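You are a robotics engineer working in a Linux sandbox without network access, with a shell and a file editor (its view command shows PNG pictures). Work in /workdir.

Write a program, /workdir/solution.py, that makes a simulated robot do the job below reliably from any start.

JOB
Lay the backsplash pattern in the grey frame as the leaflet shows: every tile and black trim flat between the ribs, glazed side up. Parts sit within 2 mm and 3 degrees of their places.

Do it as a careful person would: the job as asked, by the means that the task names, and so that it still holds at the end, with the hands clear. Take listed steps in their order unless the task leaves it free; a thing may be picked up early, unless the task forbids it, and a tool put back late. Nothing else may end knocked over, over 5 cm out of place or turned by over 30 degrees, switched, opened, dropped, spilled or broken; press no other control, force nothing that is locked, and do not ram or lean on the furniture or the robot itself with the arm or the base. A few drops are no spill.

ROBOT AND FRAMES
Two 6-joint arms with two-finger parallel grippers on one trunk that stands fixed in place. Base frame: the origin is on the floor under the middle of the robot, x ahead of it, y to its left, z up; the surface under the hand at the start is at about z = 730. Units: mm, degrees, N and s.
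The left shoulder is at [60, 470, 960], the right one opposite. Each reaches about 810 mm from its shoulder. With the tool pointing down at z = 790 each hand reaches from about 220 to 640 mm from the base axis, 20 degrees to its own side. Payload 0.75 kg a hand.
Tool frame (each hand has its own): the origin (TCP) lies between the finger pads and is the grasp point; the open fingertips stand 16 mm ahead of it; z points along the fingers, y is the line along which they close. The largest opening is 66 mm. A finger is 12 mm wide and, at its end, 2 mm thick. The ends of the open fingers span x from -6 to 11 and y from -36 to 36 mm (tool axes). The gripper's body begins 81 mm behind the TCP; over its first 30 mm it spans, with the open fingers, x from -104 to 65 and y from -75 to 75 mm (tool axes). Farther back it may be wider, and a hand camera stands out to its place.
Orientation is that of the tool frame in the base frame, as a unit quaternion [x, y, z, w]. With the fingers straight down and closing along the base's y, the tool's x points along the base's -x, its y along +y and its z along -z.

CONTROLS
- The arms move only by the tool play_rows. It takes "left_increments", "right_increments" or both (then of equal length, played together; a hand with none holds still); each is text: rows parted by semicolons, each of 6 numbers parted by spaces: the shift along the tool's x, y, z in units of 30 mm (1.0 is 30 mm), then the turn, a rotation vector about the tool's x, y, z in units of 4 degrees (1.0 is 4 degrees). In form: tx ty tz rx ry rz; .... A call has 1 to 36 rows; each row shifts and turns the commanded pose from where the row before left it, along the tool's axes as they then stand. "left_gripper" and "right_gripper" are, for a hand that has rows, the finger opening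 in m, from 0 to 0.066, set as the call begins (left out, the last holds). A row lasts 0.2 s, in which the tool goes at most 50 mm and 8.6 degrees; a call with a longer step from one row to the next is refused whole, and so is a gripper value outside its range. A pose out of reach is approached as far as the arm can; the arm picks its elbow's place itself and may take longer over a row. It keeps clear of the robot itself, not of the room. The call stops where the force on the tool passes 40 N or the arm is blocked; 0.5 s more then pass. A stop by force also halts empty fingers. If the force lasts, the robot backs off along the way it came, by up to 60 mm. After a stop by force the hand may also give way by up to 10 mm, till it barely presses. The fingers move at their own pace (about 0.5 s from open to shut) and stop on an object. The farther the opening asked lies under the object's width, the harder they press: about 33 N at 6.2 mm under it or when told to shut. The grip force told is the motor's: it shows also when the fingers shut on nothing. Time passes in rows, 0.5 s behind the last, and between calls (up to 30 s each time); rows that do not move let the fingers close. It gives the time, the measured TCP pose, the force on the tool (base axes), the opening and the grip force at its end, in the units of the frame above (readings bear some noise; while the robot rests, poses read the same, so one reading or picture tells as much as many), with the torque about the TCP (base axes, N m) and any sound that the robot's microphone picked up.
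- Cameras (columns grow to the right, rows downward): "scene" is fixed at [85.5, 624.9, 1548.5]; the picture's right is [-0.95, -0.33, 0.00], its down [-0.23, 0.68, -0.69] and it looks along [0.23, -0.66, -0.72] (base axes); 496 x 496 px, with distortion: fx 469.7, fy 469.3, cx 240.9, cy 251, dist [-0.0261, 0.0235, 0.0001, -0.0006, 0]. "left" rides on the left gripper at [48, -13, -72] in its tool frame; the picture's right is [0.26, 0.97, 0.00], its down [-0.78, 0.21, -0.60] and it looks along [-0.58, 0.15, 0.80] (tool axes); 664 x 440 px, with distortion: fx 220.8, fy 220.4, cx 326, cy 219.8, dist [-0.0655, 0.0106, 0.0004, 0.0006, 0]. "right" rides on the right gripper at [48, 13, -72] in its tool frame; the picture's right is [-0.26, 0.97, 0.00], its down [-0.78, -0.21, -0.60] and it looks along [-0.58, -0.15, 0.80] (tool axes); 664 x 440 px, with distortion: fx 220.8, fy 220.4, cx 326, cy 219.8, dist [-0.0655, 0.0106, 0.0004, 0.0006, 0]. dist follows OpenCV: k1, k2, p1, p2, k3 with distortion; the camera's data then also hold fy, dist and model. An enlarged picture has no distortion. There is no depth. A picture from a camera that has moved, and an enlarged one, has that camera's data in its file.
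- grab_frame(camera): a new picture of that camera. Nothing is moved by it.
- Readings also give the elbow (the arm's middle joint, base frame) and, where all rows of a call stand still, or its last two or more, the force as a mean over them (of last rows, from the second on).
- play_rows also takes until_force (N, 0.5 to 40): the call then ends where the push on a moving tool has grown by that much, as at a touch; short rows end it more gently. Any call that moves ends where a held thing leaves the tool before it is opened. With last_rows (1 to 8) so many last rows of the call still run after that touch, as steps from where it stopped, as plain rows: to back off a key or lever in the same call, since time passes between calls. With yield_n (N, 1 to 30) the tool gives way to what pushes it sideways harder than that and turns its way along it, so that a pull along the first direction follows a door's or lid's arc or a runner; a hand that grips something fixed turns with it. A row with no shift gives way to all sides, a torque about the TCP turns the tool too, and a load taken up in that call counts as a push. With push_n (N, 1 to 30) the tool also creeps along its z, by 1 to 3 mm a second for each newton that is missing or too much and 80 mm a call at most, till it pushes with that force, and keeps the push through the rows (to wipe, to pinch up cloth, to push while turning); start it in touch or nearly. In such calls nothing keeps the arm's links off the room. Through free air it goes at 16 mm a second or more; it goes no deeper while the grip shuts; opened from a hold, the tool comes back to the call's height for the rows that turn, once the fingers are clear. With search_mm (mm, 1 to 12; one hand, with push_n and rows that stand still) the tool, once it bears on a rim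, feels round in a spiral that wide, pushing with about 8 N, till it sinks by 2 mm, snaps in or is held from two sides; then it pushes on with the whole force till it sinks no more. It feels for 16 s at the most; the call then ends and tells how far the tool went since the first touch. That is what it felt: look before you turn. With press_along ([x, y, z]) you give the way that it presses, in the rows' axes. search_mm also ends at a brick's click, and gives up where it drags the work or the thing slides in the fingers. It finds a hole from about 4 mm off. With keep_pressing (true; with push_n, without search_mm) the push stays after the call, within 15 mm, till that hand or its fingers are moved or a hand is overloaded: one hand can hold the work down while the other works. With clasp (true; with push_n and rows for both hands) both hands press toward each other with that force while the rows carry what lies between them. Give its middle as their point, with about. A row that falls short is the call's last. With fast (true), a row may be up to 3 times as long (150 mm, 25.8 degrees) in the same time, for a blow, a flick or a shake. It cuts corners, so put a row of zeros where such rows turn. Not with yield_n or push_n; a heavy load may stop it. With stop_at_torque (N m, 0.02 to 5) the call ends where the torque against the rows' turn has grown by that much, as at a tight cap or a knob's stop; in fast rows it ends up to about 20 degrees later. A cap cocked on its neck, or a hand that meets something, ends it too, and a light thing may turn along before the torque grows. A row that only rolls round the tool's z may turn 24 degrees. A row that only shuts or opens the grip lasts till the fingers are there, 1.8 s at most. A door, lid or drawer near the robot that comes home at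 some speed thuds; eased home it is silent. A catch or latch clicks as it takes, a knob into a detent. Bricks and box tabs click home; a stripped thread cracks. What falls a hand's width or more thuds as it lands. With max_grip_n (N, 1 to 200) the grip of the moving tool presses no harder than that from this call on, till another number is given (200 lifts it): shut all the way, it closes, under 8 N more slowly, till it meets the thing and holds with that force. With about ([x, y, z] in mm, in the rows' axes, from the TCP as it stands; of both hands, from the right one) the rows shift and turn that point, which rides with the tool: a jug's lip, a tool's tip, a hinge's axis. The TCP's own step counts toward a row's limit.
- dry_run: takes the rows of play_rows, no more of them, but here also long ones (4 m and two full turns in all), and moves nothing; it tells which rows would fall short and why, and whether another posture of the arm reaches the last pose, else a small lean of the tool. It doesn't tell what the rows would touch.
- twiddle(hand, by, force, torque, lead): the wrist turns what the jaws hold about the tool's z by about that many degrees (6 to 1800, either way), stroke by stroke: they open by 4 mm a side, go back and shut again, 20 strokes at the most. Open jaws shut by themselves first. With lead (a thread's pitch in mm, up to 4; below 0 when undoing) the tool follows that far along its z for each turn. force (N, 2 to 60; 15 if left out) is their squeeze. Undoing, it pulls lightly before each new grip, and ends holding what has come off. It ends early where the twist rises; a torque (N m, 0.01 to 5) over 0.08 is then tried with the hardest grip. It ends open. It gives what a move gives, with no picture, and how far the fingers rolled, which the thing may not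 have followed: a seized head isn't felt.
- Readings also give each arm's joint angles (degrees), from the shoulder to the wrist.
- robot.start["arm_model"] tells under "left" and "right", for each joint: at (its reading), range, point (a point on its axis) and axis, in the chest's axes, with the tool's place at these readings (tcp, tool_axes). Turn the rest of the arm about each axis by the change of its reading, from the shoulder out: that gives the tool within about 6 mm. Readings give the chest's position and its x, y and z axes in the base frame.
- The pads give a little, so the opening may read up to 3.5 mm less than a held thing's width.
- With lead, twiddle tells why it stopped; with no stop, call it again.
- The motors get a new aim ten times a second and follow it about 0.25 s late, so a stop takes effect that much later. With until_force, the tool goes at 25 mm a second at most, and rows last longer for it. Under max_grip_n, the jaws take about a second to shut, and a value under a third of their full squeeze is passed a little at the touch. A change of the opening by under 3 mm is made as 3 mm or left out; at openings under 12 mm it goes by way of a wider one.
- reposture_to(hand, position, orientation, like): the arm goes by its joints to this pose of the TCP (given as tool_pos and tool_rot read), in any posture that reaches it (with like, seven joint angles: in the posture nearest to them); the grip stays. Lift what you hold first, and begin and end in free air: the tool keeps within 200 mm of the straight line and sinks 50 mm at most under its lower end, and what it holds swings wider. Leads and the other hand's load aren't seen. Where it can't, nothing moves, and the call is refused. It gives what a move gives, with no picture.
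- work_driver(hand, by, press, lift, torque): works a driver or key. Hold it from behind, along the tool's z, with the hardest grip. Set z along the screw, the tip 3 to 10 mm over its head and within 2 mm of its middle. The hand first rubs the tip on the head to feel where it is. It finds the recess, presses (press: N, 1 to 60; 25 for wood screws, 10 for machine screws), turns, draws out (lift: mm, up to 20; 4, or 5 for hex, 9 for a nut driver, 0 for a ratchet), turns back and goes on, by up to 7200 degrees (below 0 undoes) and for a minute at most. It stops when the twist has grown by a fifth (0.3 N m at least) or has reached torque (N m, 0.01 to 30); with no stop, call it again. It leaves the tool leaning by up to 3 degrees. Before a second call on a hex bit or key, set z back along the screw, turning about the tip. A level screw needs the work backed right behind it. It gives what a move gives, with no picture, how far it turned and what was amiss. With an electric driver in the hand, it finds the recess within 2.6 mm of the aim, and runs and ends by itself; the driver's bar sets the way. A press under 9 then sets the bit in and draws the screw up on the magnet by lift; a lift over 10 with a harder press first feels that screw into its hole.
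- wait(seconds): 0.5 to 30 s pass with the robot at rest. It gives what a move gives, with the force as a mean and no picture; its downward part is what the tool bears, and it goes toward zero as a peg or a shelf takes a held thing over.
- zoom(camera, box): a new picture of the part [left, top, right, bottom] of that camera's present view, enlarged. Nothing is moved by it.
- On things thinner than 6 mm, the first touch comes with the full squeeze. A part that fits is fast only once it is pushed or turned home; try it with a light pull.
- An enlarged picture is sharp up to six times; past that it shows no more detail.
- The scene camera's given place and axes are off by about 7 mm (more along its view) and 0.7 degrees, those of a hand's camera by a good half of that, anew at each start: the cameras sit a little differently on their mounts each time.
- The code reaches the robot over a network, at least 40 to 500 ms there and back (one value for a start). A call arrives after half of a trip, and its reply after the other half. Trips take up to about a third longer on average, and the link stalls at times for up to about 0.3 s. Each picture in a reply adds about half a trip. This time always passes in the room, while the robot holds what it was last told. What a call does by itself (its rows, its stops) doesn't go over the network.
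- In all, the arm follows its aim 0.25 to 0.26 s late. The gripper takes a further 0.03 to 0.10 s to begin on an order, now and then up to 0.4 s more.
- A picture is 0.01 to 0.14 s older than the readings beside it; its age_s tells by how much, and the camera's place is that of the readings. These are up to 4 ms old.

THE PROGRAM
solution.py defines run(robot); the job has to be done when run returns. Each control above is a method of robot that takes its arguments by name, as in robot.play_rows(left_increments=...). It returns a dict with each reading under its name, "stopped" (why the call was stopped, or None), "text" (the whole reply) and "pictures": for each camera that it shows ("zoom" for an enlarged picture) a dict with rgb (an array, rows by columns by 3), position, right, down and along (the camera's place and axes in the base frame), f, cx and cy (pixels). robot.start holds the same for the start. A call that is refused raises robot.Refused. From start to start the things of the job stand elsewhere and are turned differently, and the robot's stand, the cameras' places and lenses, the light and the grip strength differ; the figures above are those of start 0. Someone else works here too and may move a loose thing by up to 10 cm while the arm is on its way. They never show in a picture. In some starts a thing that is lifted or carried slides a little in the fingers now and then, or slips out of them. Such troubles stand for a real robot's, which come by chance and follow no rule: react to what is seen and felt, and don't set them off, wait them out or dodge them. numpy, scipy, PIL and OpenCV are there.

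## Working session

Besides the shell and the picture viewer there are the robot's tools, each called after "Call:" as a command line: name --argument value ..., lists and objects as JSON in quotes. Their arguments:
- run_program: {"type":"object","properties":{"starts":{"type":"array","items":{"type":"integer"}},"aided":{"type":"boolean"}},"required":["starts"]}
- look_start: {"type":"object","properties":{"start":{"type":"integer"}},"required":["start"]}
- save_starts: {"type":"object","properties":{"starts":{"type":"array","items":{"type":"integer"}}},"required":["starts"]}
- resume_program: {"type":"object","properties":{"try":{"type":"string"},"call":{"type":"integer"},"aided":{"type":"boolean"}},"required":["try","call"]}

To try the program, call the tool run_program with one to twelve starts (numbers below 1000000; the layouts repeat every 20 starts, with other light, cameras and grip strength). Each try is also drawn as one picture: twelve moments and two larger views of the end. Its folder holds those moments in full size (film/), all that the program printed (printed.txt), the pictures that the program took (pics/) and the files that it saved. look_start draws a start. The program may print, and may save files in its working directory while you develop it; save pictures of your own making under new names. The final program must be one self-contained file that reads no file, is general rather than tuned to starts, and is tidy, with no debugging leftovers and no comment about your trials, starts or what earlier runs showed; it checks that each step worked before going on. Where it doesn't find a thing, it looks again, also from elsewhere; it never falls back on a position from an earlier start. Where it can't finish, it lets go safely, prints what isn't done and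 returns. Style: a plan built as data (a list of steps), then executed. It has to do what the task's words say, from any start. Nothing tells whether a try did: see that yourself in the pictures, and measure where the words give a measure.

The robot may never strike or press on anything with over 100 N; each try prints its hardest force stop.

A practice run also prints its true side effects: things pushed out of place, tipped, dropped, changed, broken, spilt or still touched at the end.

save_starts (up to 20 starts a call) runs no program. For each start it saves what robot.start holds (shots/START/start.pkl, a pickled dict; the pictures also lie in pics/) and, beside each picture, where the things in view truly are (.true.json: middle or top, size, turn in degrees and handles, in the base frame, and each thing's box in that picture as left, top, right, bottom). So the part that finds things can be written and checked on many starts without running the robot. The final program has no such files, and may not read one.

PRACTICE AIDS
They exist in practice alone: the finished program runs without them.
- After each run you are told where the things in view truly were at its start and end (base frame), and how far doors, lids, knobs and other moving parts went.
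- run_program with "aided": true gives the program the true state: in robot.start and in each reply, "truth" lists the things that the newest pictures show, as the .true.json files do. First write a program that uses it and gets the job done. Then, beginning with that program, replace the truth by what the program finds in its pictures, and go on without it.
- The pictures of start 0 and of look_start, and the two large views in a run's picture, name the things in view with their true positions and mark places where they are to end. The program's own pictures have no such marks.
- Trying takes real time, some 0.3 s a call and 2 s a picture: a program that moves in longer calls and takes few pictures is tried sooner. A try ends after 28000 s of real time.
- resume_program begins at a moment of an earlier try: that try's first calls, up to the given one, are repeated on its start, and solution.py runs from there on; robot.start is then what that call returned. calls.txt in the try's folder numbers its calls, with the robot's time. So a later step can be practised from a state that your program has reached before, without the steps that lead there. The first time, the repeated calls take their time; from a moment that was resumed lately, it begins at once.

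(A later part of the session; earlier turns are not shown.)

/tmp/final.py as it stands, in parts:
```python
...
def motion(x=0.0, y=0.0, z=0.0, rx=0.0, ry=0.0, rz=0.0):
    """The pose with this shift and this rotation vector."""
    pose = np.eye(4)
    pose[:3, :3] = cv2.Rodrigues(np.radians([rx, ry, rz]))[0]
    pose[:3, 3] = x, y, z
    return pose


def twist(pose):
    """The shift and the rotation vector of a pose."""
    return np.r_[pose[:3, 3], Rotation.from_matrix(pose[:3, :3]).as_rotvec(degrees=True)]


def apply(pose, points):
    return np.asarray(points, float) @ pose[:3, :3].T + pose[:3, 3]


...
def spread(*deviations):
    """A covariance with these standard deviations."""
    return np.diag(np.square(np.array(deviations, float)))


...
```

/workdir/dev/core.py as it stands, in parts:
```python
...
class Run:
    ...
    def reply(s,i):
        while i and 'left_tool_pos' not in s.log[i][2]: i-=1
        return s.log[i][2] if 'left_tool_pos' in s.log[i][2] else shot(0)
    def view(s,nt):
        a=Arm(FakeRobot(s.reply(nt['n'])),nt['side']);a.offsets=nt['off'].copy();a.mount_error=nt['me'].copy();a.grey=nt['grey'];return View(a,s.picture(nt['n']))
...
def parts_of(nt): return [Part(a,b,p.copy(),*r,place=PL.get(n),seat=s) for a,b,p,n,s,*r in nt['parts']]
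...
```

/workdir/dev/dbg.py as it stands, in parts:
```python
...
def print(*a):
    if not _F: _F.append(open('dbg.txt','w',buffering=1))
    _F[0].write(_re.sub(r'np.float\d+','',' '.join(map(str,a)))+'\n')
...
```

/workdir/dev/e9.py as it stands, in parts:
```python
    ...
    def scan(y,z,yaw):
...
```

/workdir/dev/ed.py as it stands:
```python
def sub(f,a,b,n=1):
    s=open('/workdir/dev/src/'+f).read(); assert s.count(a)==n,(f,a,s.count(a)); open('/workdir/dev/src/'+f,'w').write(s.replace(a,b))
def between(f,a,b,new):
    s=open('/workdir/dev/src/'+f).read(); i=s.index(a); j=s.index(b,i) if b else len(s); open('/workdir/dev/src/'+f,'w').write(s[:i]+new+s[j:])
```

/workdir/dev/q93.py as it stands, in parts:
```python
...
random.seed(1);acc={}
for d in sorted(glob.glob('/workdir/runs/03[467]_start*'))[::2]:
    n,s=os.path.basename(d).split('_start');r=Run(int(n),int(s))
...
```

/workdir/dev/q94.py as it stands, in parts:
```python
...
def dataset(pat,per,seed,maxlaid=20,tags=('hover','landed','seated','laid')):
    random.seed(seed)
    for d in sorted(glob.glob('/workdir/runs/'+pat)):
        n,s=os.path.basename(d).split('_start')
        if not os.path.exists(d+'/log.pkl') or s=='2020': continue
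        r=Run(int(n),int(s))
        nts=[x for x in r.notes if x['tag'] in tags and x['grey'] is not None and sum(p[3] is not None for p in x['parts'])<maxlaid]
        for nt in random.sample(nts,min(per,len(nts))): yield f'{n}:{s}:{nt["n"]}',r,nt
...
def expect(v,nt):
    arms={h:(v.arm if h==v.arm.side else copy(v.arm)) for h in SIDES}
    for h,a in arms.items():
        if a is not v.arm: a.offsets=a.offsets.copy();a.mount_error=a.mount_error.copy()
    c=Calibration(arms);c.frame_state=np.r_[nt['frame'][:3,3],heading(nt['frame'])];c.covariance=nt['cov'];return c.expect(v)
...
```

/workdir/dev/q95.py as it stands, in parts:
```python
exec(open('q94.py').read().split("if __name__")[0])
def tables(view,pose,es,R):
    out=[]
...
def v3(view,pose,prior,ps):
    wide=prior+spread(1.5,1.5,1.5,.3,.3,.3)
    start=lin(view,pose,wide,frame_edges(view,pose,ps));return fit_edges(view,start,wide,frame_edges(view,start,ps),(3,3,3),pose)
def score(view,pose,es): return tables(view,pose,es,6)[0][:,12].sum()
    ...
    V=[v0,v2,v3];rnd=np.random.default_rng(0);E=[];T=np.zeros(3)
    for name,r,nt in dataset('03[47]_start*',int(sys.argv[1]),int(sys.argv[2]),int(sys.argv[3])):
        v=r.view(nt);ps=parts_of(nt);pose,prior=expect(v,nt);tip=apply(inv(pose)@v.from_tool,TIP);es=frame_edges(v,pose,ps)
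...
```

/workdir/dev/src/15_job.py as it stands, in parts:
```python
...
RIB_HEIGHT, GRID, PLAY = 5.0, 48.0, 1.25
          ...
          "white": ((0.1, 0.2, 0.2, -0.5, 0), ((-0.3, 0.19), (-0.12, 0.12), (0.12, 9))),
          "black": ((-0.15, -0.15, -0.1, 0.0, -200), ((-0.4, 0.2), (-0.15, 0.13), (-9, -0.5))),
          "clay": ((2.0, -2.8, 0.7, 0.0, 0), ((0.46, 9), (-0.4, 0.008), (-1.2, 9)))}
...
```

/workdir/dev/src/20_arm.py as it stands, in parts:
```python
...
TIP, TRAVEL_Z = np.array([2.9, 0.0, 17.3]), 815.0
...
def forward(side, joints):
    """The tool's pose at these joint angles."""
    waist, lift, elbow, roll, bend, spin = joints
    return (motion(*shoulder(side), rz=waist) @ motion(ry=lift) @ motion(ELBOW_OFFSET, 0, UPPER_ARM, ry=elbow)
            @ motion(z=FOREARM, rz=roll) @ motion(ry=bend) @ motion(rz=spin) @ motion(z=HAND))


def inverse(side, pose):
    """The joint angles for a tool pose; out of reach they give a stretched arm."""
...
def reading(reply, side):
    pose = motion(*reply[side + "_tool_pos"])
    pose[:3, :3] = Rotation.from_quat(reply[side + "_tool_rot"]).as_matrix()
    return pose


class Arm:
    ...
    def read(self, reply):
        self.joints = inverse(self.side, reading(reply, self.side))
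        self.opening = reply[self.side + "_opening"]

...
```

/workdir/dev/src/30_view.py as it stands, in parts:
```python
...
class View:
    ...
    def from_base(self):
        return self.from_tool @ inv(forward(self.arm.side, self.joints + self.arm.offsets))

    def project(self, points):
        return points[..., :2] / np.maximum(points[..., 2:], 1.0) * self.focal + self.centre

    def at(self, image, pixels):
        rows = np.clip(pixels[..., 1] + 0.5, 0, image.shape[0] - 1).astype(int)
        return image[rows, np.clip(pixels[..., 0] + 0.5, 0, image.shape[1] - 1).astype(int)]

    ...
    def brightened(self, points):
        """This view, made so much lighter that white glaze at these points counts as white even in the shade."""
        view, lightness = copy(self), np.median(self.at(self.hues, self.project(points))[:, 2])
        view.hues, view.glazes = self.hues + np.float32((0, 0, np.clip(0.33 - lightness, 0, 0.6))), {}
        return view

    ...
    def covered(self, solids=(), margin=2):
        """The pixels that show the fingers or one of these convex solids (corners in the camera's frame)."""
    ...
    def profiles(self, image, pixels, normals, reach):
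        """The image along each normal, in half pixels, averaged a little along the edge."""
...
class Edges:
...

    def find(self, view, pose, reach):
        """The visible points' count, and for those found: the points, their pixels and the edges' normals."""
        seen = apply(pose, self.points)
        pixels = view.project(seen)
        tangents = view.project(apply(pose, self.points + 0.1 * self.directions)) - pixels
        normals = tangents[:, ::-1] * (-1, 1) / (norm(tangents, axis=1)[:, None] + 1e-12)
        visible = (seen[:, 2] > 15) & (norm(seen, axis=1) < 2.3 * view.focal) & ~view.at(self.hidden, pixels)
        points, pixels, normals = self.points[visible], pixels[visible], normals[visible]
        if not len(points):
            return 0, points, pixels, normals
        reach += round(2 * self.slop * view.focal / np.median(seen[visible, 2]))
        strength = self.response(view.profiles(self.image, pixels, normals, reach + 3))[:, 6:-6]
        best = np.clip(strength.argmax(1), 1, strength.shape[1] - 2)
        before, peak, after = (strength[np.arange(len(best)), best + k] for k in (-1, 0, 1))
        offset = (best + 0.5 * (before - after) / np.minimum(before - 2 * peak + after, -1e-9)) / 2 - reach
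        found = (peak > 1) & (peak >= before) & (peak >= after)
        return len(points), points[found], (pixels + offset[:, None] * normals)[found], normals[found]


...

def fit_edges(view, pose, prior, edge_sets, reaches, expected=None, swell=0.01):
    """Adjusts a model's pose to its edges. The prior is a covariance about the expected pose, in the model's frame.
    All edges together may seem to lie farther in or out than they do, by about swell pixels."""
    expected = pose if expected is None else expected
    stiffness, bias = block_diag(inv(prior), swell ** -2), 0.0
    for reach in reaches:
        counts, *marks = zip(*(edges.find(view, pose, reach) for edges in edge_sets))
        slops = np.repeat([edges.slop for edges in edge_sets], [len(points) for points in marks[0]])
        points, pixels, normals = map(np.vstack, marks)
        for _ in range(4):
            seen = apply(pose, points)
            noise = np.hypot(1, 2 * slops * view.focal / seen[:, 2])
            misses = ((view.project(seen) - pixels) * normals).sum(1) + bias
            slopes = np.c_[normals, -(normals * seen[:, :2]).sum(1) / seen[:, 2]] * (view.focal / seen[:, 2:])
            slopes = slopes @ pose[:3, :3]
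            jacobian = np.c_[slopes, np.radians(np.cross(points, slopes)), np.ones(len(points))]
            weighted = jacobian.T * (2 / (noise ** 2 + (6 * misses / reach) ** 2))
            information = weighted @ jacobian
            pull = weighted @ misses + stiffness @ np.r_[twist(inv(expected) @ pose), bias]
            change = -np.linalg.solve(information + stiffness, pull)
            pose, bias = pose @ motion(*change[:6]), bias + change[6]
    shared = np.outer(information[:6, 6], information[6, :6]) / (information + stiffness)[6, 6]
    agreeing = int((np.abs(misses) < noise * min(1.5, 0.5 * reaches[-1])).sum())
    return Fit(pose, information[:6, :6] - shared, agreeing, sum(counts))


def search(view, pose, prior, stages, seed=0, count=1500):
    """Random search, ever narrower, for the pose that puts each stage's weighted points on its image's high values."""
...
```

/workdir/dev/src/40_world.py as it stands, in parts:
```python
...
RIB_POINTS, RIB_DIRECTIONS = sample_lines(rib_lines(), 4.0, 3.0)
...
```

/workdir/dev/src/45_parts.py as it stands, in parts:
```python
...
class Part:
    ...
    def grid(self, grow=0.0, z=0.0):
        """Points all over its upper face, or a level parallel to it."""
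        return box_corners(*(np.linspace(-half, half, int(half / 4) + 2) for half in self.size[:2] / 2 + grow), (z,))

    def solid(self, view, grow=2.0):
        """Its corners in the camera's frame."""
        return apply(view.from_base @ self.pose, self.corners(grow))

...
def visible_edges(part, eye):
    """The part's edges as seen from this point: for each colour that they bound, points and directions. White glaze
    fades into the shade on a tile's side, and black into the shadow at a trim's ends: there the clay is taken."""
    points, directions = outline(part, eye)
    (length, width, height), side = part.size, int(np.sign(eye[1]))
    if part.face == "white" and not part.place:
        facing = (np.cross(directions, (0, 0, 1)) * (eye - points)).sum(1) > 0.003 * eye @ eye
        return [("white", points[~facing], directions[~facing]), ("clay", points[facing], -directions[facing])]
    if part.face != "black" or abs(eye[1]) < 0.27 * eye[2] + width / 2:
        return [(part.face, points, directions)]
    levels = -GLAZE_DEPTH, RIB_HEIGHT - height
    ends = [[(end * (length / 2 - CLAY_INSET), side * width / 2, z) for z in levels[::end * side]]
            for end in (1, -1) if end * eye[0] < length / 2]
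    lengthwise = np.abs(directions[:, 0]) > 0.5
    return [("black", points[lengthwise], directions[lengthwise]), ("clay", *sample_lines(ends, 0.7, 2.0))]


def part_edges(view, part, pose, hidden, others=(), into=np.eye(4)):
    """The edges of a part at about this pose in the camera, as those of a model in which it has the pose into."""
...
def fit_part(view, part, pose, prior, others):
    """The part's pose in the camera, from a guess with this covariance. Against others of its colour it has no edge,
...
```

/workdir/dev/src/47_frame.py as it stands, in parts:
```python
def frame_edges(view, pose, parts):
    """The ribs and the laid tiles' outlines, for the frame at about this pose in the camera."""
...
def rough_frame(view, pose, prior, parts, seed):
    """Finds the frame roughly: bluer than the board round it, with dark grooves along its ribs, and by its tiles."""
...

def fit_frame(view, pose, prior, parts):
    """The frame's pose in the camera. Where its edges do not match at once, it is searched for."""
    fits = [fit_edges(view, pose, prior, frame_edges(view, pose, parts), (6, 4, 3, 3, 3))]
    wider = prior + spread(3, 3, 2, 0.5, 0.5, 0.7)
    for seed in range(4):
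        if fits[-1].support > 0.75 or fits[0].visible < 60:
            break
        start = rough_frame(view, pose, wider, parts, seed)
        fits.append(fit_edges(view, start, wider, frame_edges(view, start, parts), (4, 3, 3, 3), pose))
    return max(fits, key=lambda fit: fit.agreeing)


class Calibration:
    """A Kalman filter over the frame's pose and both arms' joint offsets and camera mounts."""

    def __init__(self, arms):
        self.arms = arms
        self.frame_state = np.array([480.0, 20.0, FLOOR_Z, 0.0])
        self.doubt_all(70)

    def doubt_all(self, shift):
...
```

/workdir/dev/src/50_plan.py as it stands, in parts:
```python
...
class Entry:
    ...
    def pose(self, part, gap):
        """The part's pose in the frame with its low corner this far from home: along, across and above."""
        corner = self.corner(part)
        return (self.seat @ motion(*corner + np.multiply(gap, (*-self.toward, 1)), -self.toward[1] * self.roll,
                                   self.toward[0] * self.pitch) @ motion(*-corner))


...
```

View /workdir/v/a.png

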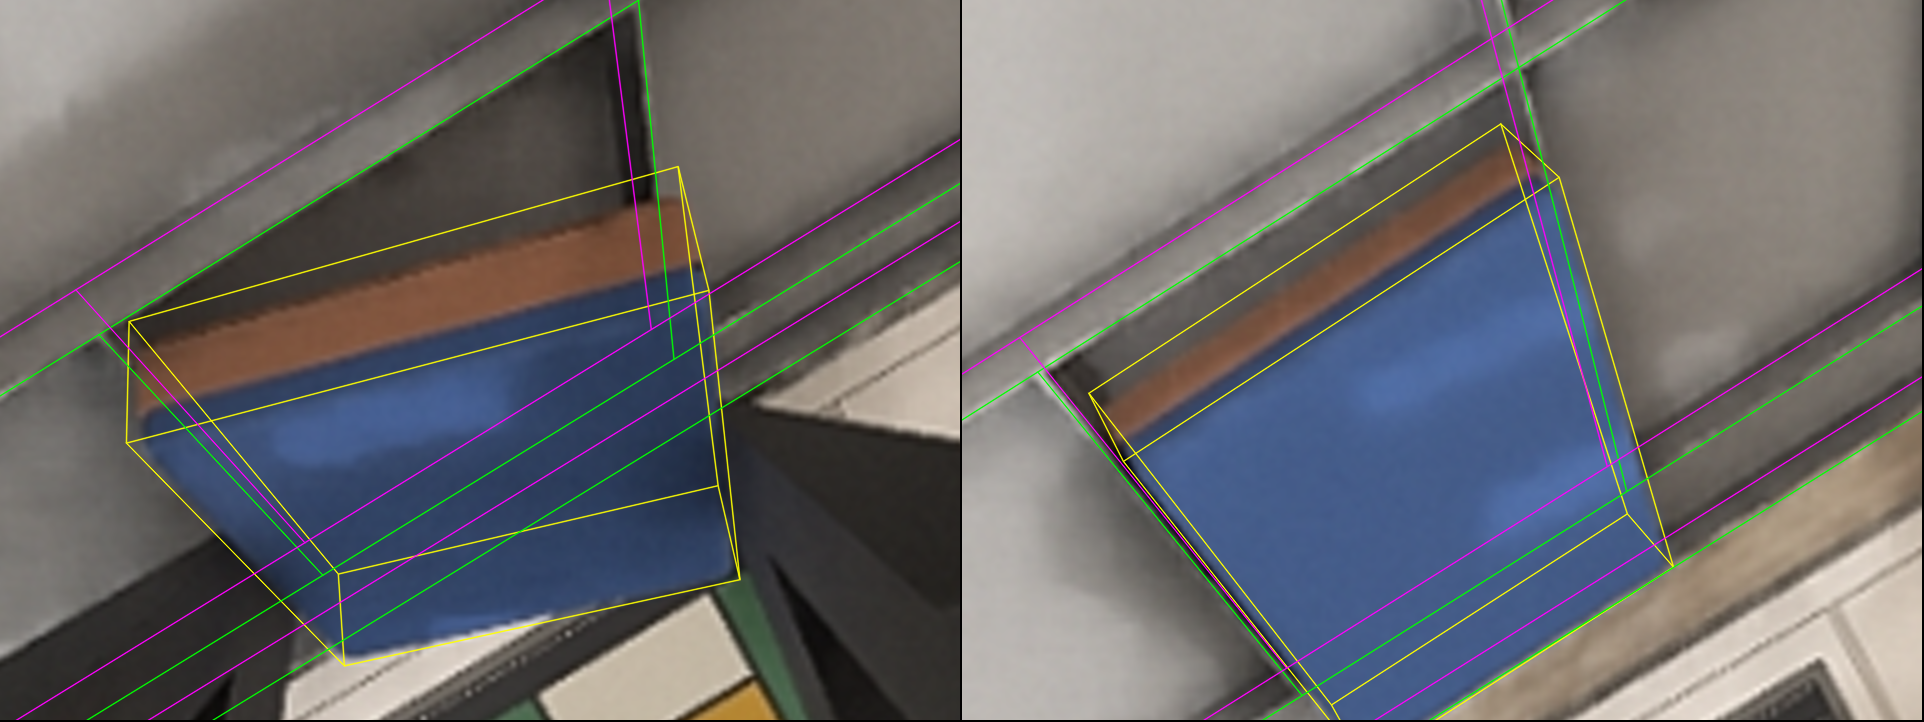

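```bash
cd /workdir/dev; cat > q98.py <<'E'
exec(open('q95.py').read().split("\nif __name__")[0])
R={}
for name,r,nt in dataset('03[47]_start*',7,3,20):
    v=r.view(nt);ps=parts_of(nt);pose,prior=expect(v,nt)
    fit=v3(v,pose,prior,ps);laid=[replace(p,pose=inv(v.from_base)@fit.pose@p.seat) for p in ps if p.place];hidden=v.covered([p.solid(v) for p in ps if not p.place])
    for p in laid:
        if p.colour!='white': continue
        pp=fit.pose@p.seat
        if norm(pp[:3,3])>170: continue
        spots=apply(pp,p.grid(-6));spots=spots[~v.at(hidden,v.project(spots))&(spots[:,2]>10)]
        if len(spots)<5: continue
        for key,vv,place in(('old',v,p.place),('bright',v.brightened(spots),p.place),('clay',v,None),('both',v.brightened(spots),None)):
            keep=p.place;p.place=place
            es=[replace(e,slop=.5) for e in part_edges(vv,p,pp,hidden,laid,p.seat)];p.place=keep
            f=[e.find(vv,fit.pose,3) for e in es];n=sum(x[0] for x in f)
            miss=np.concatenate([np.abs(((vv.project(apply(fit.pose,x[1]))-x[2])*x[3]).sum(1))*apply(fit.pose,x[1])[:,2]/v.focal for x in f])
            R.setdefault(key,[]).append((n,len(miss),(miss<.8).sum()))
for k,a in R.items():
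    a=np.array(a);m=a[:,0]>15;print(k,len(a),a.sum(0),np.percentile(a[m,2]/a[m,0],[2,5,10,25,50]))
E
python3 q98.py
```

```text
old 135 [7238 6823 6404] [0.43 0.53 0.6  0.8  1.  ]
bright 135 [7238 7104 6669] [0.5  0.63 0.73 0.89 1.  ]
clay 135 [7238 6948 6561] [0.43 0.54 0.64 0.89 1.  ]
both 135 [7238 7126 6734] [0.5  0.62 0.74 0.94 1.  ]
```

```bash
cd /workdir/dev; python3 - <<'E'
s=open('q98.py').read()
s=s.replace("for key,vv,place in(('old',v,p.place),('bright',v.brightened(spots),p.place),('clay',v,None),('both',v.brightened(spots),None)):","for key,vv,place in(('old',v,p.place),('both',v.brightened(spots),None),*((k,lift(v,k),None) for k in(.25,.45,.7))):")
s=s.replace("R={}","""R={}
def lift(v,k):
    w=copy(v);w.hues,w.glazes=v.hues+np.float32((0,0,k)),{};return w""")
open('q98.py','w').write(s)
E
python3 q98.py
```

```text
old 135 [7238 6823 6404] [0.43 0.53 0.6  0.8  1.  ]
both 135 [7238 7126 6734] [0.5  0.62 0.74 0.94 1.  ]
0.25 135 [7238 7164 6784] [0.57 0.63 0.78 0.94 1.  ]
0.45 135 [7238 7192 6808] [0.59 0.65 0.78 0.96 1.  ]
0.7 135 [7238 7205 6789] [0.58 0.65 0.77 0.95 1.  ]
```

```bash
cd /workdir/dev; cat > q99.py <<'E'
exec(open('q95.py').read().split("\nif __name__")[0])
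def lift(v,k):
    w=copy(v);w.hues,w.glazes=v.hues+np.float32((0,0,k)),{};return w
R={};random.seed(0);rnd=np.random.default_rng(0)
for d in sorted(glob.glob('/workdir/runs/03[467]_start*')):
    n,s=os.path.basename(d).split('_start');r=Run(int(n),int(s));c=[]
    for nt in r.notes:
        if nt['tag'] not in('pick','hover','landed','seated'): continue
        ps=parts_of(nt);tip=apply(forward(nt['side'],inverse(nt['side'],reading(r.reply(nt['n']),nt['side']))+nt['off']),TIP)
        p=min((p for p in ps if not p.place),key=lambda p:norm(p.pose[:3,3]-tip))
        if p.colour=='white': c.append((nt,ps,p))
    for nt,ps,p in random.sample(c,min(6,len(c))):
        v=r.view(nt);pp=v.from_base@p.pose;D=spread(8,8,3,.7,.7,3) if nt['tag']=='pick' else spread(2,.7,1.2,1,1.2,1);ref=None
        for key,vv in(('adapt',v.brightened(apply(pp,p.grid(-8)))),(.3,lift(v,.3)),(.45,lift(v,.45))):
            f=fit_part(vv,p,pp,D,[o for o in ps if o is not p]);ref=ref or f
            R.setdefault((nt['tag']=='pick',key),[]).append((f.support,norm((f.pose-ref.pose)[:3,3])))
            if R[nt['tag']=='pick',key][-1][1]>1.2: print(n,s,nt['n'],nt['tag'],key,ref.support,f.support,twist(inv(ref.pose)@f.pose))
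for k,a in R.items():
    a=np.array(a);print(k,len(a),np.percentile(a[:,0],[0,2,5,10,25,50]),np.percentile(a[:,1],[50,90,98,100]))
E
python3 q99.py
```

```text
034 332 380 seated 0.45 0.9174311926605505 0.9411764705882353 [-1.45 -0.02  0.4  -0.46 -0.49 -0.08]
034 332 358 pick 0.3 1.0 1.0 [-1.63 -0.07  0.5  -0.19 -0.76 -0.13]
034 332 358 pick 0.45 1.0 1.0 [-1.63 -0.07  0.51 -0.19 -0.75 -0.13]
034 332 497 seated 0.3 0.972972972972973 0.9611650485436893 [-1.27 -0.03  0.3  -0.29 -0.47 -0.1 ]
034 332 497 seated 0.45 0.972972972972973 1.0 [-1.29 -0.03  0.31 -0.33 -0.47 -0.1 ]
034 353 404 pick 0.3 1.0 1.0 [-1.19 -0.04  0.32 -0.25 -0.56 -0.11]
034 353 404 pick 0.45 1.0 1.0 [-1.19 -0.04  0.32 -0.25 -0.56 -0.11]
034 380 435 pick 0.3 0.8484848484848485 0.9772727272727273 [-1.65  0.01  0.21 -0.27 -0.4  -0.04]
034 386 440 pick 0.45 1.0 1.0 [-1.43 -0.01  0.28 -0.27 -0.65 -0.09]
034 399 341 pick 0.3 1.0 1.0 [-1.38 -0.01  0.3  -0.34 -0.5  -0.09]
034 399 341 pick 0.45 1.0 1.0 [-1.38 -0.01  0.3  -0.34 -0.51 -0.09]
036 2012 435 seated 0.45 0.9433962264150944 0.9696969696969697 [-1.82 -0.03  0.46 -0.31 -0.62 -0.03]
036 2013 704 landed 0.3 0.9285714285714286 1.0 [-1.41  0.02  0.26 -0.34 -0.45 -0.04]
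036 2013 704 landed 0.45 0.9285714285714286 1.0 [-1.42  0.01  0.26 -0.31 -0.45 -0.05]
037 2026 545 pick 0.3 0.8863636363636364 0.9696969696969697 [-1.52  0.02  0.24 -0.26 -0.59 -0.04]
037 2026 545 pick 0.45 0.8863636363636364 0.9621212121212122 [-1.52  0.02  0.24 -0.26 -0.59 -0.04]
037 2027 64 hover 0.45 0.7719298245614035 0.8421052631578947 [ 1.48 -0.43 -0.78 -0.15 -0.61 -0.22]
(False, 'adapt') 106 [0.71 0.78 0.87 0.91 0.95 0.98] [0. 0. 0. 0.]
(False, 0.3) 106 [0.71 0.78 0.87 0.92 0.97 1.  ] [0.04 0.2  0.52 1.44]
(False, 0.45) 106 [0.71 0.83 0.87 0.92 0.98 1.  ] [0.05 0.23 1.5  1.88]
(True, 'adapt') 80 [0.21 0.76 0.85 0.96 1.   1.  ] [0. 0. 0. 0.]
(True, 0.3) 80 [0.21 0.84 0.98 0.99 1.   1.  ] [0.05 0.38 1.59 1.7 ]
(True, 0.45) 80 [0.21 0.93 0.98 0.99 1.   1.  ] [0.05 0.34 1.49 1.71]
```

```bash
cd /workdir/dev; cat ed.py; python3 - <<'E'
from ed import *
sub('15_job.py','''          "black":''','''          "shaded white": ((0.1, 0.2, 0.2, -0.5, 0), ((-0.3, 0.19), (-0.12, 0.12), (-0.16, 9))),
          "black":''')
sub('45_parts.py','''    if part.face == "white" and not part.place:
        facing = (np.cross(directions, (0, 0, 1)) * (eye - points)).sum(1) > 0.003 * eye @ eye
        return [("white", points[~facing], directions[~facing]), ("clay", points[facing], -directions[facing])]
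''','''    if part.face == "white":
        facing = (np.cross(directions, (0, 0, 1)) * (eye - points)).sum(1) > 0.003 * eye @ eye
        return [("shaded white" if part.place else "white", points[~facing], directions[~facing]),
                ("clay", points[facing], -directions[facing])]
''')
between('30_view.py','    def find(self, view, pose, reach):','        best = np.clip(strength.argmax(1)','''    def scan(self, view, pose, reach):
        """The visible points, their pixels, the edges' normals, and the response along these in half pixels."""
        seen = apply(pose, self.points)
        pixels = view.project(seen)
        tangents = view.project(apply(pose, self.points + 0.1 * self.directions)) - pixels
        normals = tangents[:, ::-1] * (-1, 1) / (norm(tangents, axis=1)[:, None] + 1e-12)
        visible = (seen[:, 2] > 15) & (norm(seen, axis=1) < 2.3 * view.focal) & ~view.at(self.hidden, pixels)
        points, pixels, normals = self.points[visible], pixels[visible], normals[visible]
        if not len(points):
            return points, pixels, normals, np.zeros((0, 4 * reach + 1))
        return points, pixels, normals, self.response(view.profiles(self.image, pixels, normals, reach + 3))[:, 6:-6]

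    def find(self, view, pose, reach):
        """The visible points' count, and for those found: the points, their pixels and the edges' normals."""
        reach += XXX
''')
E
grep -n "XXX" -B3 -A10 src/30_view.py
```

```text
def sub(f,a,b,n=1):
    s=open('/workdir/dev/src/'+f).read(); assert s.count(a)==n,(f,a,s.count(a)); open('/workdir/dev/src/'+f,'w').write(s.replace(a,b))
def between(f,a,b,new):
    s=open('/workdir/dev/src/'+f).read(); i=s.index(a); j=s.index(b,i) if b else len(s); open('/workdir/dev/src/'+f,'w').write(s[:i]+new+s[j:])
149-
150-    def find(self, view, pose, reach):
151-        """The visible points' count, and for those found: the points, their pixels and the edges' normals."""
152:        reach += XXX
153-        best = np.clip(strength.argmax(1), 1, strength.shape[1] - 2)
154-        before, peak, after = (strength[np.arange(len(best)), best + k] for k in (-1, 0, 1))
155-        offset = (best + 0.5 * (before - after) / np.minimum(before - 2 * peak + after, -1e-9)) / 2 - reach
156-        found = (peak > 1) & (peak >= before) & (peak >= after)
157-        return len(points), points[found], (pixels + offset[:, None] * normals)[found], normals[found]
158-
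159-
160-def ridge_response(profiles):
161-    return -gaussian_filter1d(profiles - profiles.mean(1, keepdims=True), 1.6, axis=1, order=2) * 170
162-
```

```bash
cd /workdir/dev; python3 - <<'E'
from ed import *
between('30_view.py','    def scan(self, view, pose, reach):','        best = np.clip(strength.argmax(1)','''    def shown(self, view, pose):
        """The visible points, their pixels and the edges' normals there."""
        seen = apply(pose, self.points)
        pixels = view.project(seen)
        tangents = view.project(apply(pose, self.points + 0.1 * self.directions)) - pixels
        normals = tangents[:, ::-1] * (-1, 1) / (norm(tangents, axis=1)[:, None] + 1e-12)
        visible = (seen[:, 2] > 15) & (norm(seen, axis=1) < 2.3 * view.focal) & ~view.at(self.hidden, pixels)
        return self.points[visible], pixels[visible], normals[visible]

    def strengths(self, view, pixels, normals, reach):
        return self.response(view.profiles(self.image, pixels, normals, reach + 3))[:, 6:-6]

    def find(self, view, pose, reach):
        """The visible points' count, and for those found: the points, their pixels and the edges' normals."""
        points, pixels, normals = self.shown(view, pose)
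        if not len(points):
            return 0, points, pixels, normals
        reach += round(2 * self.slop * view.focal / np.median(apply(pose, points)[:, 2]))
        strength = self.strengths(view, pixels, normals, reach)
''')
sub('30_view.py','''def fit_edges(view''','''def pixel_slopes(view, pose, points, normals):
    """By how many pixels these points of a model move along the normals for each part of a twist of the model."""
    seen = apply(pose, points)
    slopes = np.c_[normals, -(normals * seen[:, :2]).sum(1) / seen[:, 2]] * (view.focal / seen[:, 2:]) @ pose[:3, :3]
    return np.c_[slopes, np.radians(np.cross(points, slopes))]


def catch_edges(view, pose, prior, edge_sets, reach=20, count=1000):
    """The likeliest pose that puts a model's edges on strong ones in the picture, by a random search. It tells
    apart lines that lie too close together for a fit to choose between them."""
    scans = [(pixel_slopes(view, pose, points, normals), np.tanh(edges.strengths(view, pixels, normals, reach) / 4))
             for edges in edge_sets for points, pixels, normals in [edges.shown(view, pose)] if len(points)]
    if not scans:
        return pose
    slopes, strengths = map(np.vstack, zip(*scans))
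    random, root, best = np.random.default_rng(0), np.linalg.cholesky(prior), np.zeros((1, 6))
    for width, blur in ((1, 4), (0.6, 3), (0.35, 2), (0.2, 1.5), (0.1, 1), (0.05, 0.5)):
        trials = best[random.integers(len(best), size=count)] + random.normal(size=(count, 6)) * width
        columns = np.clip(np.round(2 * (trials @ (slopes @ root).T + reach)).astype(int), 0, 4 * reach)
        scores = gaussian_filter1d(strengths, blur, axis=1)[np.arange(len(slopes)), columns].sum(1)
        best = trials[np.argsort((trials ** 2).sum(1) / 2 - scores)[:20]]
    return pose @ motion(*root @ best[0])


def fit_edges(view''')
sub('30_view.py','''            slopes = np.c_[normals, -(normals * seen[:, :2]).sum(1) / seen[:, 2]] * (view.focal / seen[:, 2:])
            slopes = slopes @ pose[:3, :3]
            jacobian = np.c_[slopes, np.radians(np.cross(points, slopes)), np.ones(len(points))]
''','''            jacobian = np.c_[pixel_slopes(view, pose, points, normals), np.ones(len(points))]
''')
between('47_frame.py','def fit_frame(view','class Calibration','''def fit_frame_near(view, start, prior, parts, expected):
    """Fits the frame from within a few mm. A rib's lit side can pass for its crest, but lacks the dark foot."""
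    crests, *tiles = frame_edges(view, start, parts)
    feet = replace(crests, points=RIB_POINTS - (0, 0, RIB_HEIGHT), image=-view.light)
    start = catch_edges(view, start, spread(2, 2, 2, 0.35, 0.35, 0.4), [crests, feet, *tiles])
    return fit_edges(view, start, prior, frame_edges(view, start, parts), (3, 3, 3), expected)


def fit_frame(view, pose, prior, parts):
    """The frame's pose in the camera. Where its edges do not match at once, it is searched for."""
    best = fit_frame_near(view, pose, prior + spread(0.7, 0.7, 0.7, 0.15, 0.15, 0.15), parts, pose)
    wider = prior + spread(3, 3, 2, 0.5, 0.5, 0.7)
    for seed in range(4 if best.visible >= 60 else 0):
        if best.support > 0.75:
            break
        fit = fit_frame_near(view, rough_frame(view, pose, wider, parts, seed), wider, parts, pose)
        best = fit if fit.agreeing > 1.1 * best.agreeing else best
    return best


''')
E
cat > q100.py <<'E'
exec(open('q95.py').read().split("\nif __name__")[0])
def v4(view,pose,prior,ps): return fit_frame_near(view,pose,prior+spread(.7,.7,.7,.15,.15,.15),ps,pose)
V=[v0,v3,v4];rnd=np.random.default_rng(0);E=[];T=np.zeros(3);S=[]
for name,r,nt in dataset('03[467]_start*',int(sys.argv[1]),int(sys.argv[2]),int(sys.argv[3]),('hover','landed','seated','laid','at','rest','shove')):
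    v=r.view(nt);ps=parts_of(nt);pose,prior=expect(v,nt);tip=apply(inv(pose)@v.from_tool,TIP);es=frame_edges(v,pose,ps)
    if sum(len(e.shown(v,pose)[0]) for e in es)<70: continue
    if nt['tag']=='at': tip=apply(inv(pose),[0,0,1])-inv(pose)[:3,3];tip=inv(pose)[:3,3]-tip*inv(pose)[2,3]/tip[2];tip[:2]=np.clip(tip[:2],(-120,-160),(120,160))
    starts=[pose]+[pose@motion(*tip)@motion(*rnd.normal(size=6)*(1.5,1.5,1.2,.3,.3,.3))@motion(*-tip) for _ in range(1)]
    F=[]
    for i,f in enumerate(V):
        t=time.time();F.append([f(v,s,prior,ps) for s in starts]);T[i]+=time.time()-t
    ref=max((f for fs in F for f in fs),key=lambda f:score(v,f.pose,es))
    err=np.array([[norm(apply(f.pose,tip)-apply(ref.pose,tip)) for f in fs] for fs in F]);E.append(err);S.append([fs[0].support for fs in F])
    if err[2,0]>1.5 or err[2:].max()>2: print(name,nt['tag'],ref.agreeing,ref.visible,err.round(1).tolist(),[fs[0].agreeing for fs in F],[round(score(v,fs[0].pose,es)) for fs in F],round(score(v,ref.pose,es)),flush=True)
E=np.array(E);print(len(E),'>1.5:',(E>1.5).mean(0).round(3).tolist(),'median',np.median(E,0).round(2).tolist(),T/len(E)/2,np.percentile(S,[1,5,20,50],axis=0))
E
(python3 q100.py 9 0 7 > /tmp/a.txt &  python3 q100.py 9 1 21 > /tmp/b.txt; wait); cat /tmp/a.txt /tmp/b.txt
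```

```text
034:343:77 at 205 263 [[5.2, 5.3], [0.2, 9.0], [0.0, 8.9]] [198, 205, 205] [259, 343, 343] 343
034:343:98 at 173 267 [[6.5, 1.3], [1.5, 0.0], [7.2, 8.5]] [179, 168, 180] [225, 271, 224] 277
034:346:96 at 377 513 [[8.7, 8.5], [0.0, 0.1], [8.3, 8.2]] [447, 377, 450] [477, 534, 466] 534
034:353:24 at 268 323 [[3.8, 4.0], [0.0, 0.1], [2.6, 2.9]] [252, 268, 259] [343, 353, 351] 353
034:399:197 landed 230 234 [[3.7, 0.2], [3.8, 0.0], [3.7, 0.1]] [232, 233, 233] [200, 204, 202] 205
036:2001:24 at 267 319 [[4.0, 5.1], [0.0, 0.3], [2.4, 3.1]] [256, 267, 256] [321, 333, 330] 333
036:2004:22 at 333 388 [[2.8, 1.3], [0.4, 0.0], [2.1, 0.7]] [297, 333, 305] [388, 427, 402] 428
036:2004:130 at 286 318 [[3.0, 4.2], [0.0, 1.4], [1.9, 3.3]] [289, 286, 292] [310, 327, 318] 327
036:2009:142 at 265 340 [[0.0, 2.5], [1.2, 3.8], [0.3, 2.8]] [265, 267, 265] [314, 308, 312] 314
036:2012:150 at 119 127 [[1.0, 2.4], [0.0, 1.4], [0.6, 2.1]] [120, 119, 119] [151, 159, 153] 159
037:2022:43 at 273 345 [[5.8, 6.0], [0.0, 9.0], [5.5, 5.3]] [220, 273, 221] [241, 331, 241] 331
037:2022:24 at 256 316 [[3.3, 4.6], [0.0, 0.6], [1.8, 2.9]] [225, 256, 235] [387, 402, 393] 402
037:2027:137 at 296 324 [[1.9, 4.6], [0.6, 0.0], [0.7, 2.2]] [295, 295, 297] [327, 339, 339] 341
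037:2028:26 at 498 681 [[2.6, 8.6], [0.1, 0.0], [2.0, 0.8]] [483, 501, 493] [607, 720, 645] 722
037:2030:20 at 234 265 [[5.9, 5.8], [1.7, 0.5], [2.2, 0.0]] [192, 235, 233] [181, 380, 382] 383
037:2031:70 at 235 322 [[3.3, 2.8], [1.2, 0.0], [2.0, 1.4]] [236, 234, 235] [308, 311, 311] 314
037:2034:27 at 514 579 [[3.4, 1.2], [5.1, 0.0], [4.7, 4.1]] [483, 502, 497] [716, 762, 747] 779
037:2037:55 at 557 601 [[9.8, 12.1], [0.0, 17.0], [13.7, 17.0]] [343, 557, 408] [266, 694, 397] 694
275 >1.5: [[0.091, 0.207], [0.033, 0.033], [0.051, 0.055]] median [[0.04, 0.17], [0.04, 0.04], [0.04, 0.07]] [0.06 0.17 0.21] [[0.64 0.66 0.66]
 [0.71 0.73 0.72]
 [0.82 0.83 0.83]
 [0.93 0.93 0.93]]
034:202:24 at 266 320 [[4.6, 7.5], [0.0, 1.1], [2.8, 4.7]] [251, 266, 252] [332, 350, 343] 350
034:323:24 at 305 330 [[2.6, 3.8], [0.0, 0.4], [1.4, 2.1]] [295, 305, 300] [476, 479, 477] 479
034:324:643 landed 156 162 [[3.9, 4.2], [0.0, 0.1], [1.5, 2.1]] [167, 156, 149] [91, 114, 112] 114
034:324:24 at 257 321 [[3.1, 3.4], [0.0, 0.3], [2.2, 2.4]] [253, 257, 256] [307, 316, 311] 316
034:324:359 at 626 661 [[0.0, 0.1], [2.4, 2.2], [2.4, 1.8]] [626, 606, 607] [551, 538, 537] 551
034:343:75 at 110 131 [[5.5, 5.4], [0.4, 9.2], [0.0, 9.2]] [116, 110, 110] [121, 171, 172] 172
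034:353:691 landed 95 102 [[0.0, 0.4], [3.3, 3.6], [2.4, 2.7]] [95, 96, 95] [73, 68, 69] 73
034:372:24 at 223 295 [[3.0, 1.8], [0.0, 0.8], [1.7, 0.6]] [214, 223, 217] [365, 379, 373] 379
036:2002:24 at 258 317 [[3.0, 5.2], [0.0, 0.9], [1.6, 3.2]] [237, 258, 246] [421, 433, 428] 433
036:2009:549 at 272 340 [[1.0, 0.0], [4.1, 3.4], [1.9, 0.9]] [275, 280, 274] [198, 188, 188] 199
036:2013:24 at 250 308 [[2.4, 1.2], [0.6, 0.0], [1.7, 1.0]] [240, 248, 243] [376, 382, 379] 383
037:2027:167 at 189 251 [[0.3, 1.8], [0.9, 2.9], [0.0, 2.1]] [192, 186, 189] [244, 240, 245] 245
037:2027:123 at 96 101 [[5.6, 2.5], [0.0, 1.6], [0.4, 2.2]] [76, 96, 96] [89, 143, 143] 143
037:2037:55 at 557 601 [[9.8, 10.2], [0.0, 13.7], [13.7, 17.0]] [343, 557, 408] [266, 694, 397] 694
037:2037:13 at 562 603 [[8.4, 10.2], [0.0, 13.7], [13.7, 3.9]] [441, 562, 408] [329, 706, 410] 706
037:2037:53 at 553 597 [[0.0, 0.4], [0.0, 0.0], [0.0, 5.7]] [552, 553, 553] [745, 745, 745] 745
272 >1.5: [[0.085, 0.136], [0.018, 0.037], [0.037, 0.059]] median [[0.09, 0.22], [0.05, 0.07], [0.07, 0.13]] [0.12 0.27 0.29] [[0.62 0.64 0.64]
 [0.75 0.76 0.75]
 [0.87 0.87 0.87]
 [0.97 0.97 0.97]]
```

```bash
cd /workdir/dev; sed -n 1,14p src/47_frame.py >/dev/null; grep -n "def fit_frame_near" -A22 src/47_frame.py; cat > q101.py <<'E'
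exec(open('q95.py').read().split("\nif __name__")[0])
def mk(c,f):
    def fn(view,pose,prior,ps):
        crests,*tiles=frame_edges(view,pose,ps);feet=replace(crests,points=RIB_POINTS-(0,0,5),image=-view.light)
        start=catch_edges(view,pose,prior+spread(c,c,.8*c,.15*c,.15*c,.17*c),[crests,feet,*tiles])
        return fit_edges(view,start,prior+spread(f,f,f,.2*f,.2*f,.2*f),frame_edges(view,start,ps),(3,3,3),pose)
    return fn
V=[v0,mk(2,.7),mk(3,.7),mk(4,.7),mk(3,1.2)];rnd=np.random.default_rng(0);E=[];tags=[]
for name,r,nt in dataset('03[467]_start*',int(sys.argv[1]),int(sys.argv[2]),int(sys.argv[3]),('hover','landed','seated','laid','at','rest','shove')):
    v=r.view(nt);ps=parts_of(nt);pose,prior=expect(v,nt);tip=apply(inv(pose)@v.from_tool,TIP);es=frame_edges(v,pose,ps)
    if sum(len(e.shown(v,pose)[0]) for e in es)<70 or norm(pose[:3,3])>330: continue
    if nt['tag']=='at': tip=apply(inv(pose),[0,0,1])-inv(pose)[:3,3];tip=inv(pose)[:3,3]-tip*inv(pose)[2,3]/tip[2];tip[:2]=np.clip(tip[:2],(-120,-160),(120,160))
    starts=[pose]+[pose@motion(*tip)@motion(*rnd.normal(size=6)*(2.5,2.5,1.5,.3,.3,.3))@motion(*-tip)]
    F=[[f(v,s,prior,ps) for s in starts] for f in V]
    ref=max((f for fs in F for f in fs),key=lambda f:score(v,f.pose,es))
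    E.append([[norm(apply(f.pose,tip)-apply(ref.pose,tip)) for f in fs] for fs in F]);tags.append(nt['tag']=='at')
E=np.array(E);tags=np.array(tags)
for m,n in((tags,'at'),(~tags,'close')): print(n,m.sum(),'>1.5',(E[m]>1.5).sum(0).tolist(),'>3',(E[m]>3).sum(0).tolist())
E
(timeout 560 python3 q101.py 8 0 7 > /tmp/a.txt &  timeout 560 python3 q101.py 7 1 21 > /tmp/b.txt; wait); cat /tmp/a.txt /tmp/b.txt
```

```text
41:def fit_frame_near(view, start, prior, parts, expected):
42-    """Fits the frame from within a few mm. A rib's lit side can pass for its crest, but lacks the dark foot."""
43-    crests, *tiles = frame_edges(view, start, parts)
44-    feet = replace(crests, points=RIB_POINTS - (0, 0, RIB_HEIGHT), image=-view.light)
45-    start = catch_edges(view, start, spread(2, 2, 2, 0.35, 0.35, 0.4), [crests, feet, *tiles])
46-    return fit_edges(view, start, prior, frame_edges(view, start, parts), (3, 3, 3), expected)
47-
48-
49-def fit_frame(view, pose, prior, parts):
50-    """The frame's pose in the camera. Where its edges do not match at once, it is searched for."""
51-    best = fit_frame_near(view, pose, prior + spread(0.7, 0.7, 0.7, 0.15, 0.15, 0.15), parts, pose)
52-    wider = prior + spread(3, 3, 2, 0.5, 0.5, 0.7)
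53-    for seed in range(4 if best.visible >= 60 else 0):
54-        if best.support > 0.75:
55-            break
56-        fit = fit_frame_near(view, rough_frame(view, pose, wider, parts, seed), wider, parts, pose)
57-        best = fit if fit.agreeing > 1.1 * best.agreeing else best
58-    return best
59-
60-
61-class Calibration:
62-    """A Kalman filter over the frame's pose and both arms' joint offsets and camera mounts."""
63-
at 53 >1.5 [[4, 9], [2, 5], [2, 3], [1, 3], [1, 2]] >3 [[4, 9], [1, 4], [1, 2], [0, 2], [1, 2]]
close 131 >1.5 [[0, 31], [0, 2], [0, 1], [0, 1], [0, 0]] >3 [[0, 25], [0, 1], [0, 1], [0, 1], [0, 0]]
at 86 >1.5 [[1, 5], [1, 0], [1, 1], [0, 1], [1, 1]] >3 [[1, 4], [1, 0], [1, 1], [0, 1], [1, 1]]
close 75 >1.5 [[1, 16], [0, 3], [0, 1], [0, 1], [0, 0]] >3 [[1, 12], [0, 0], [0, 0], [0, 0], [0, 0]]
```

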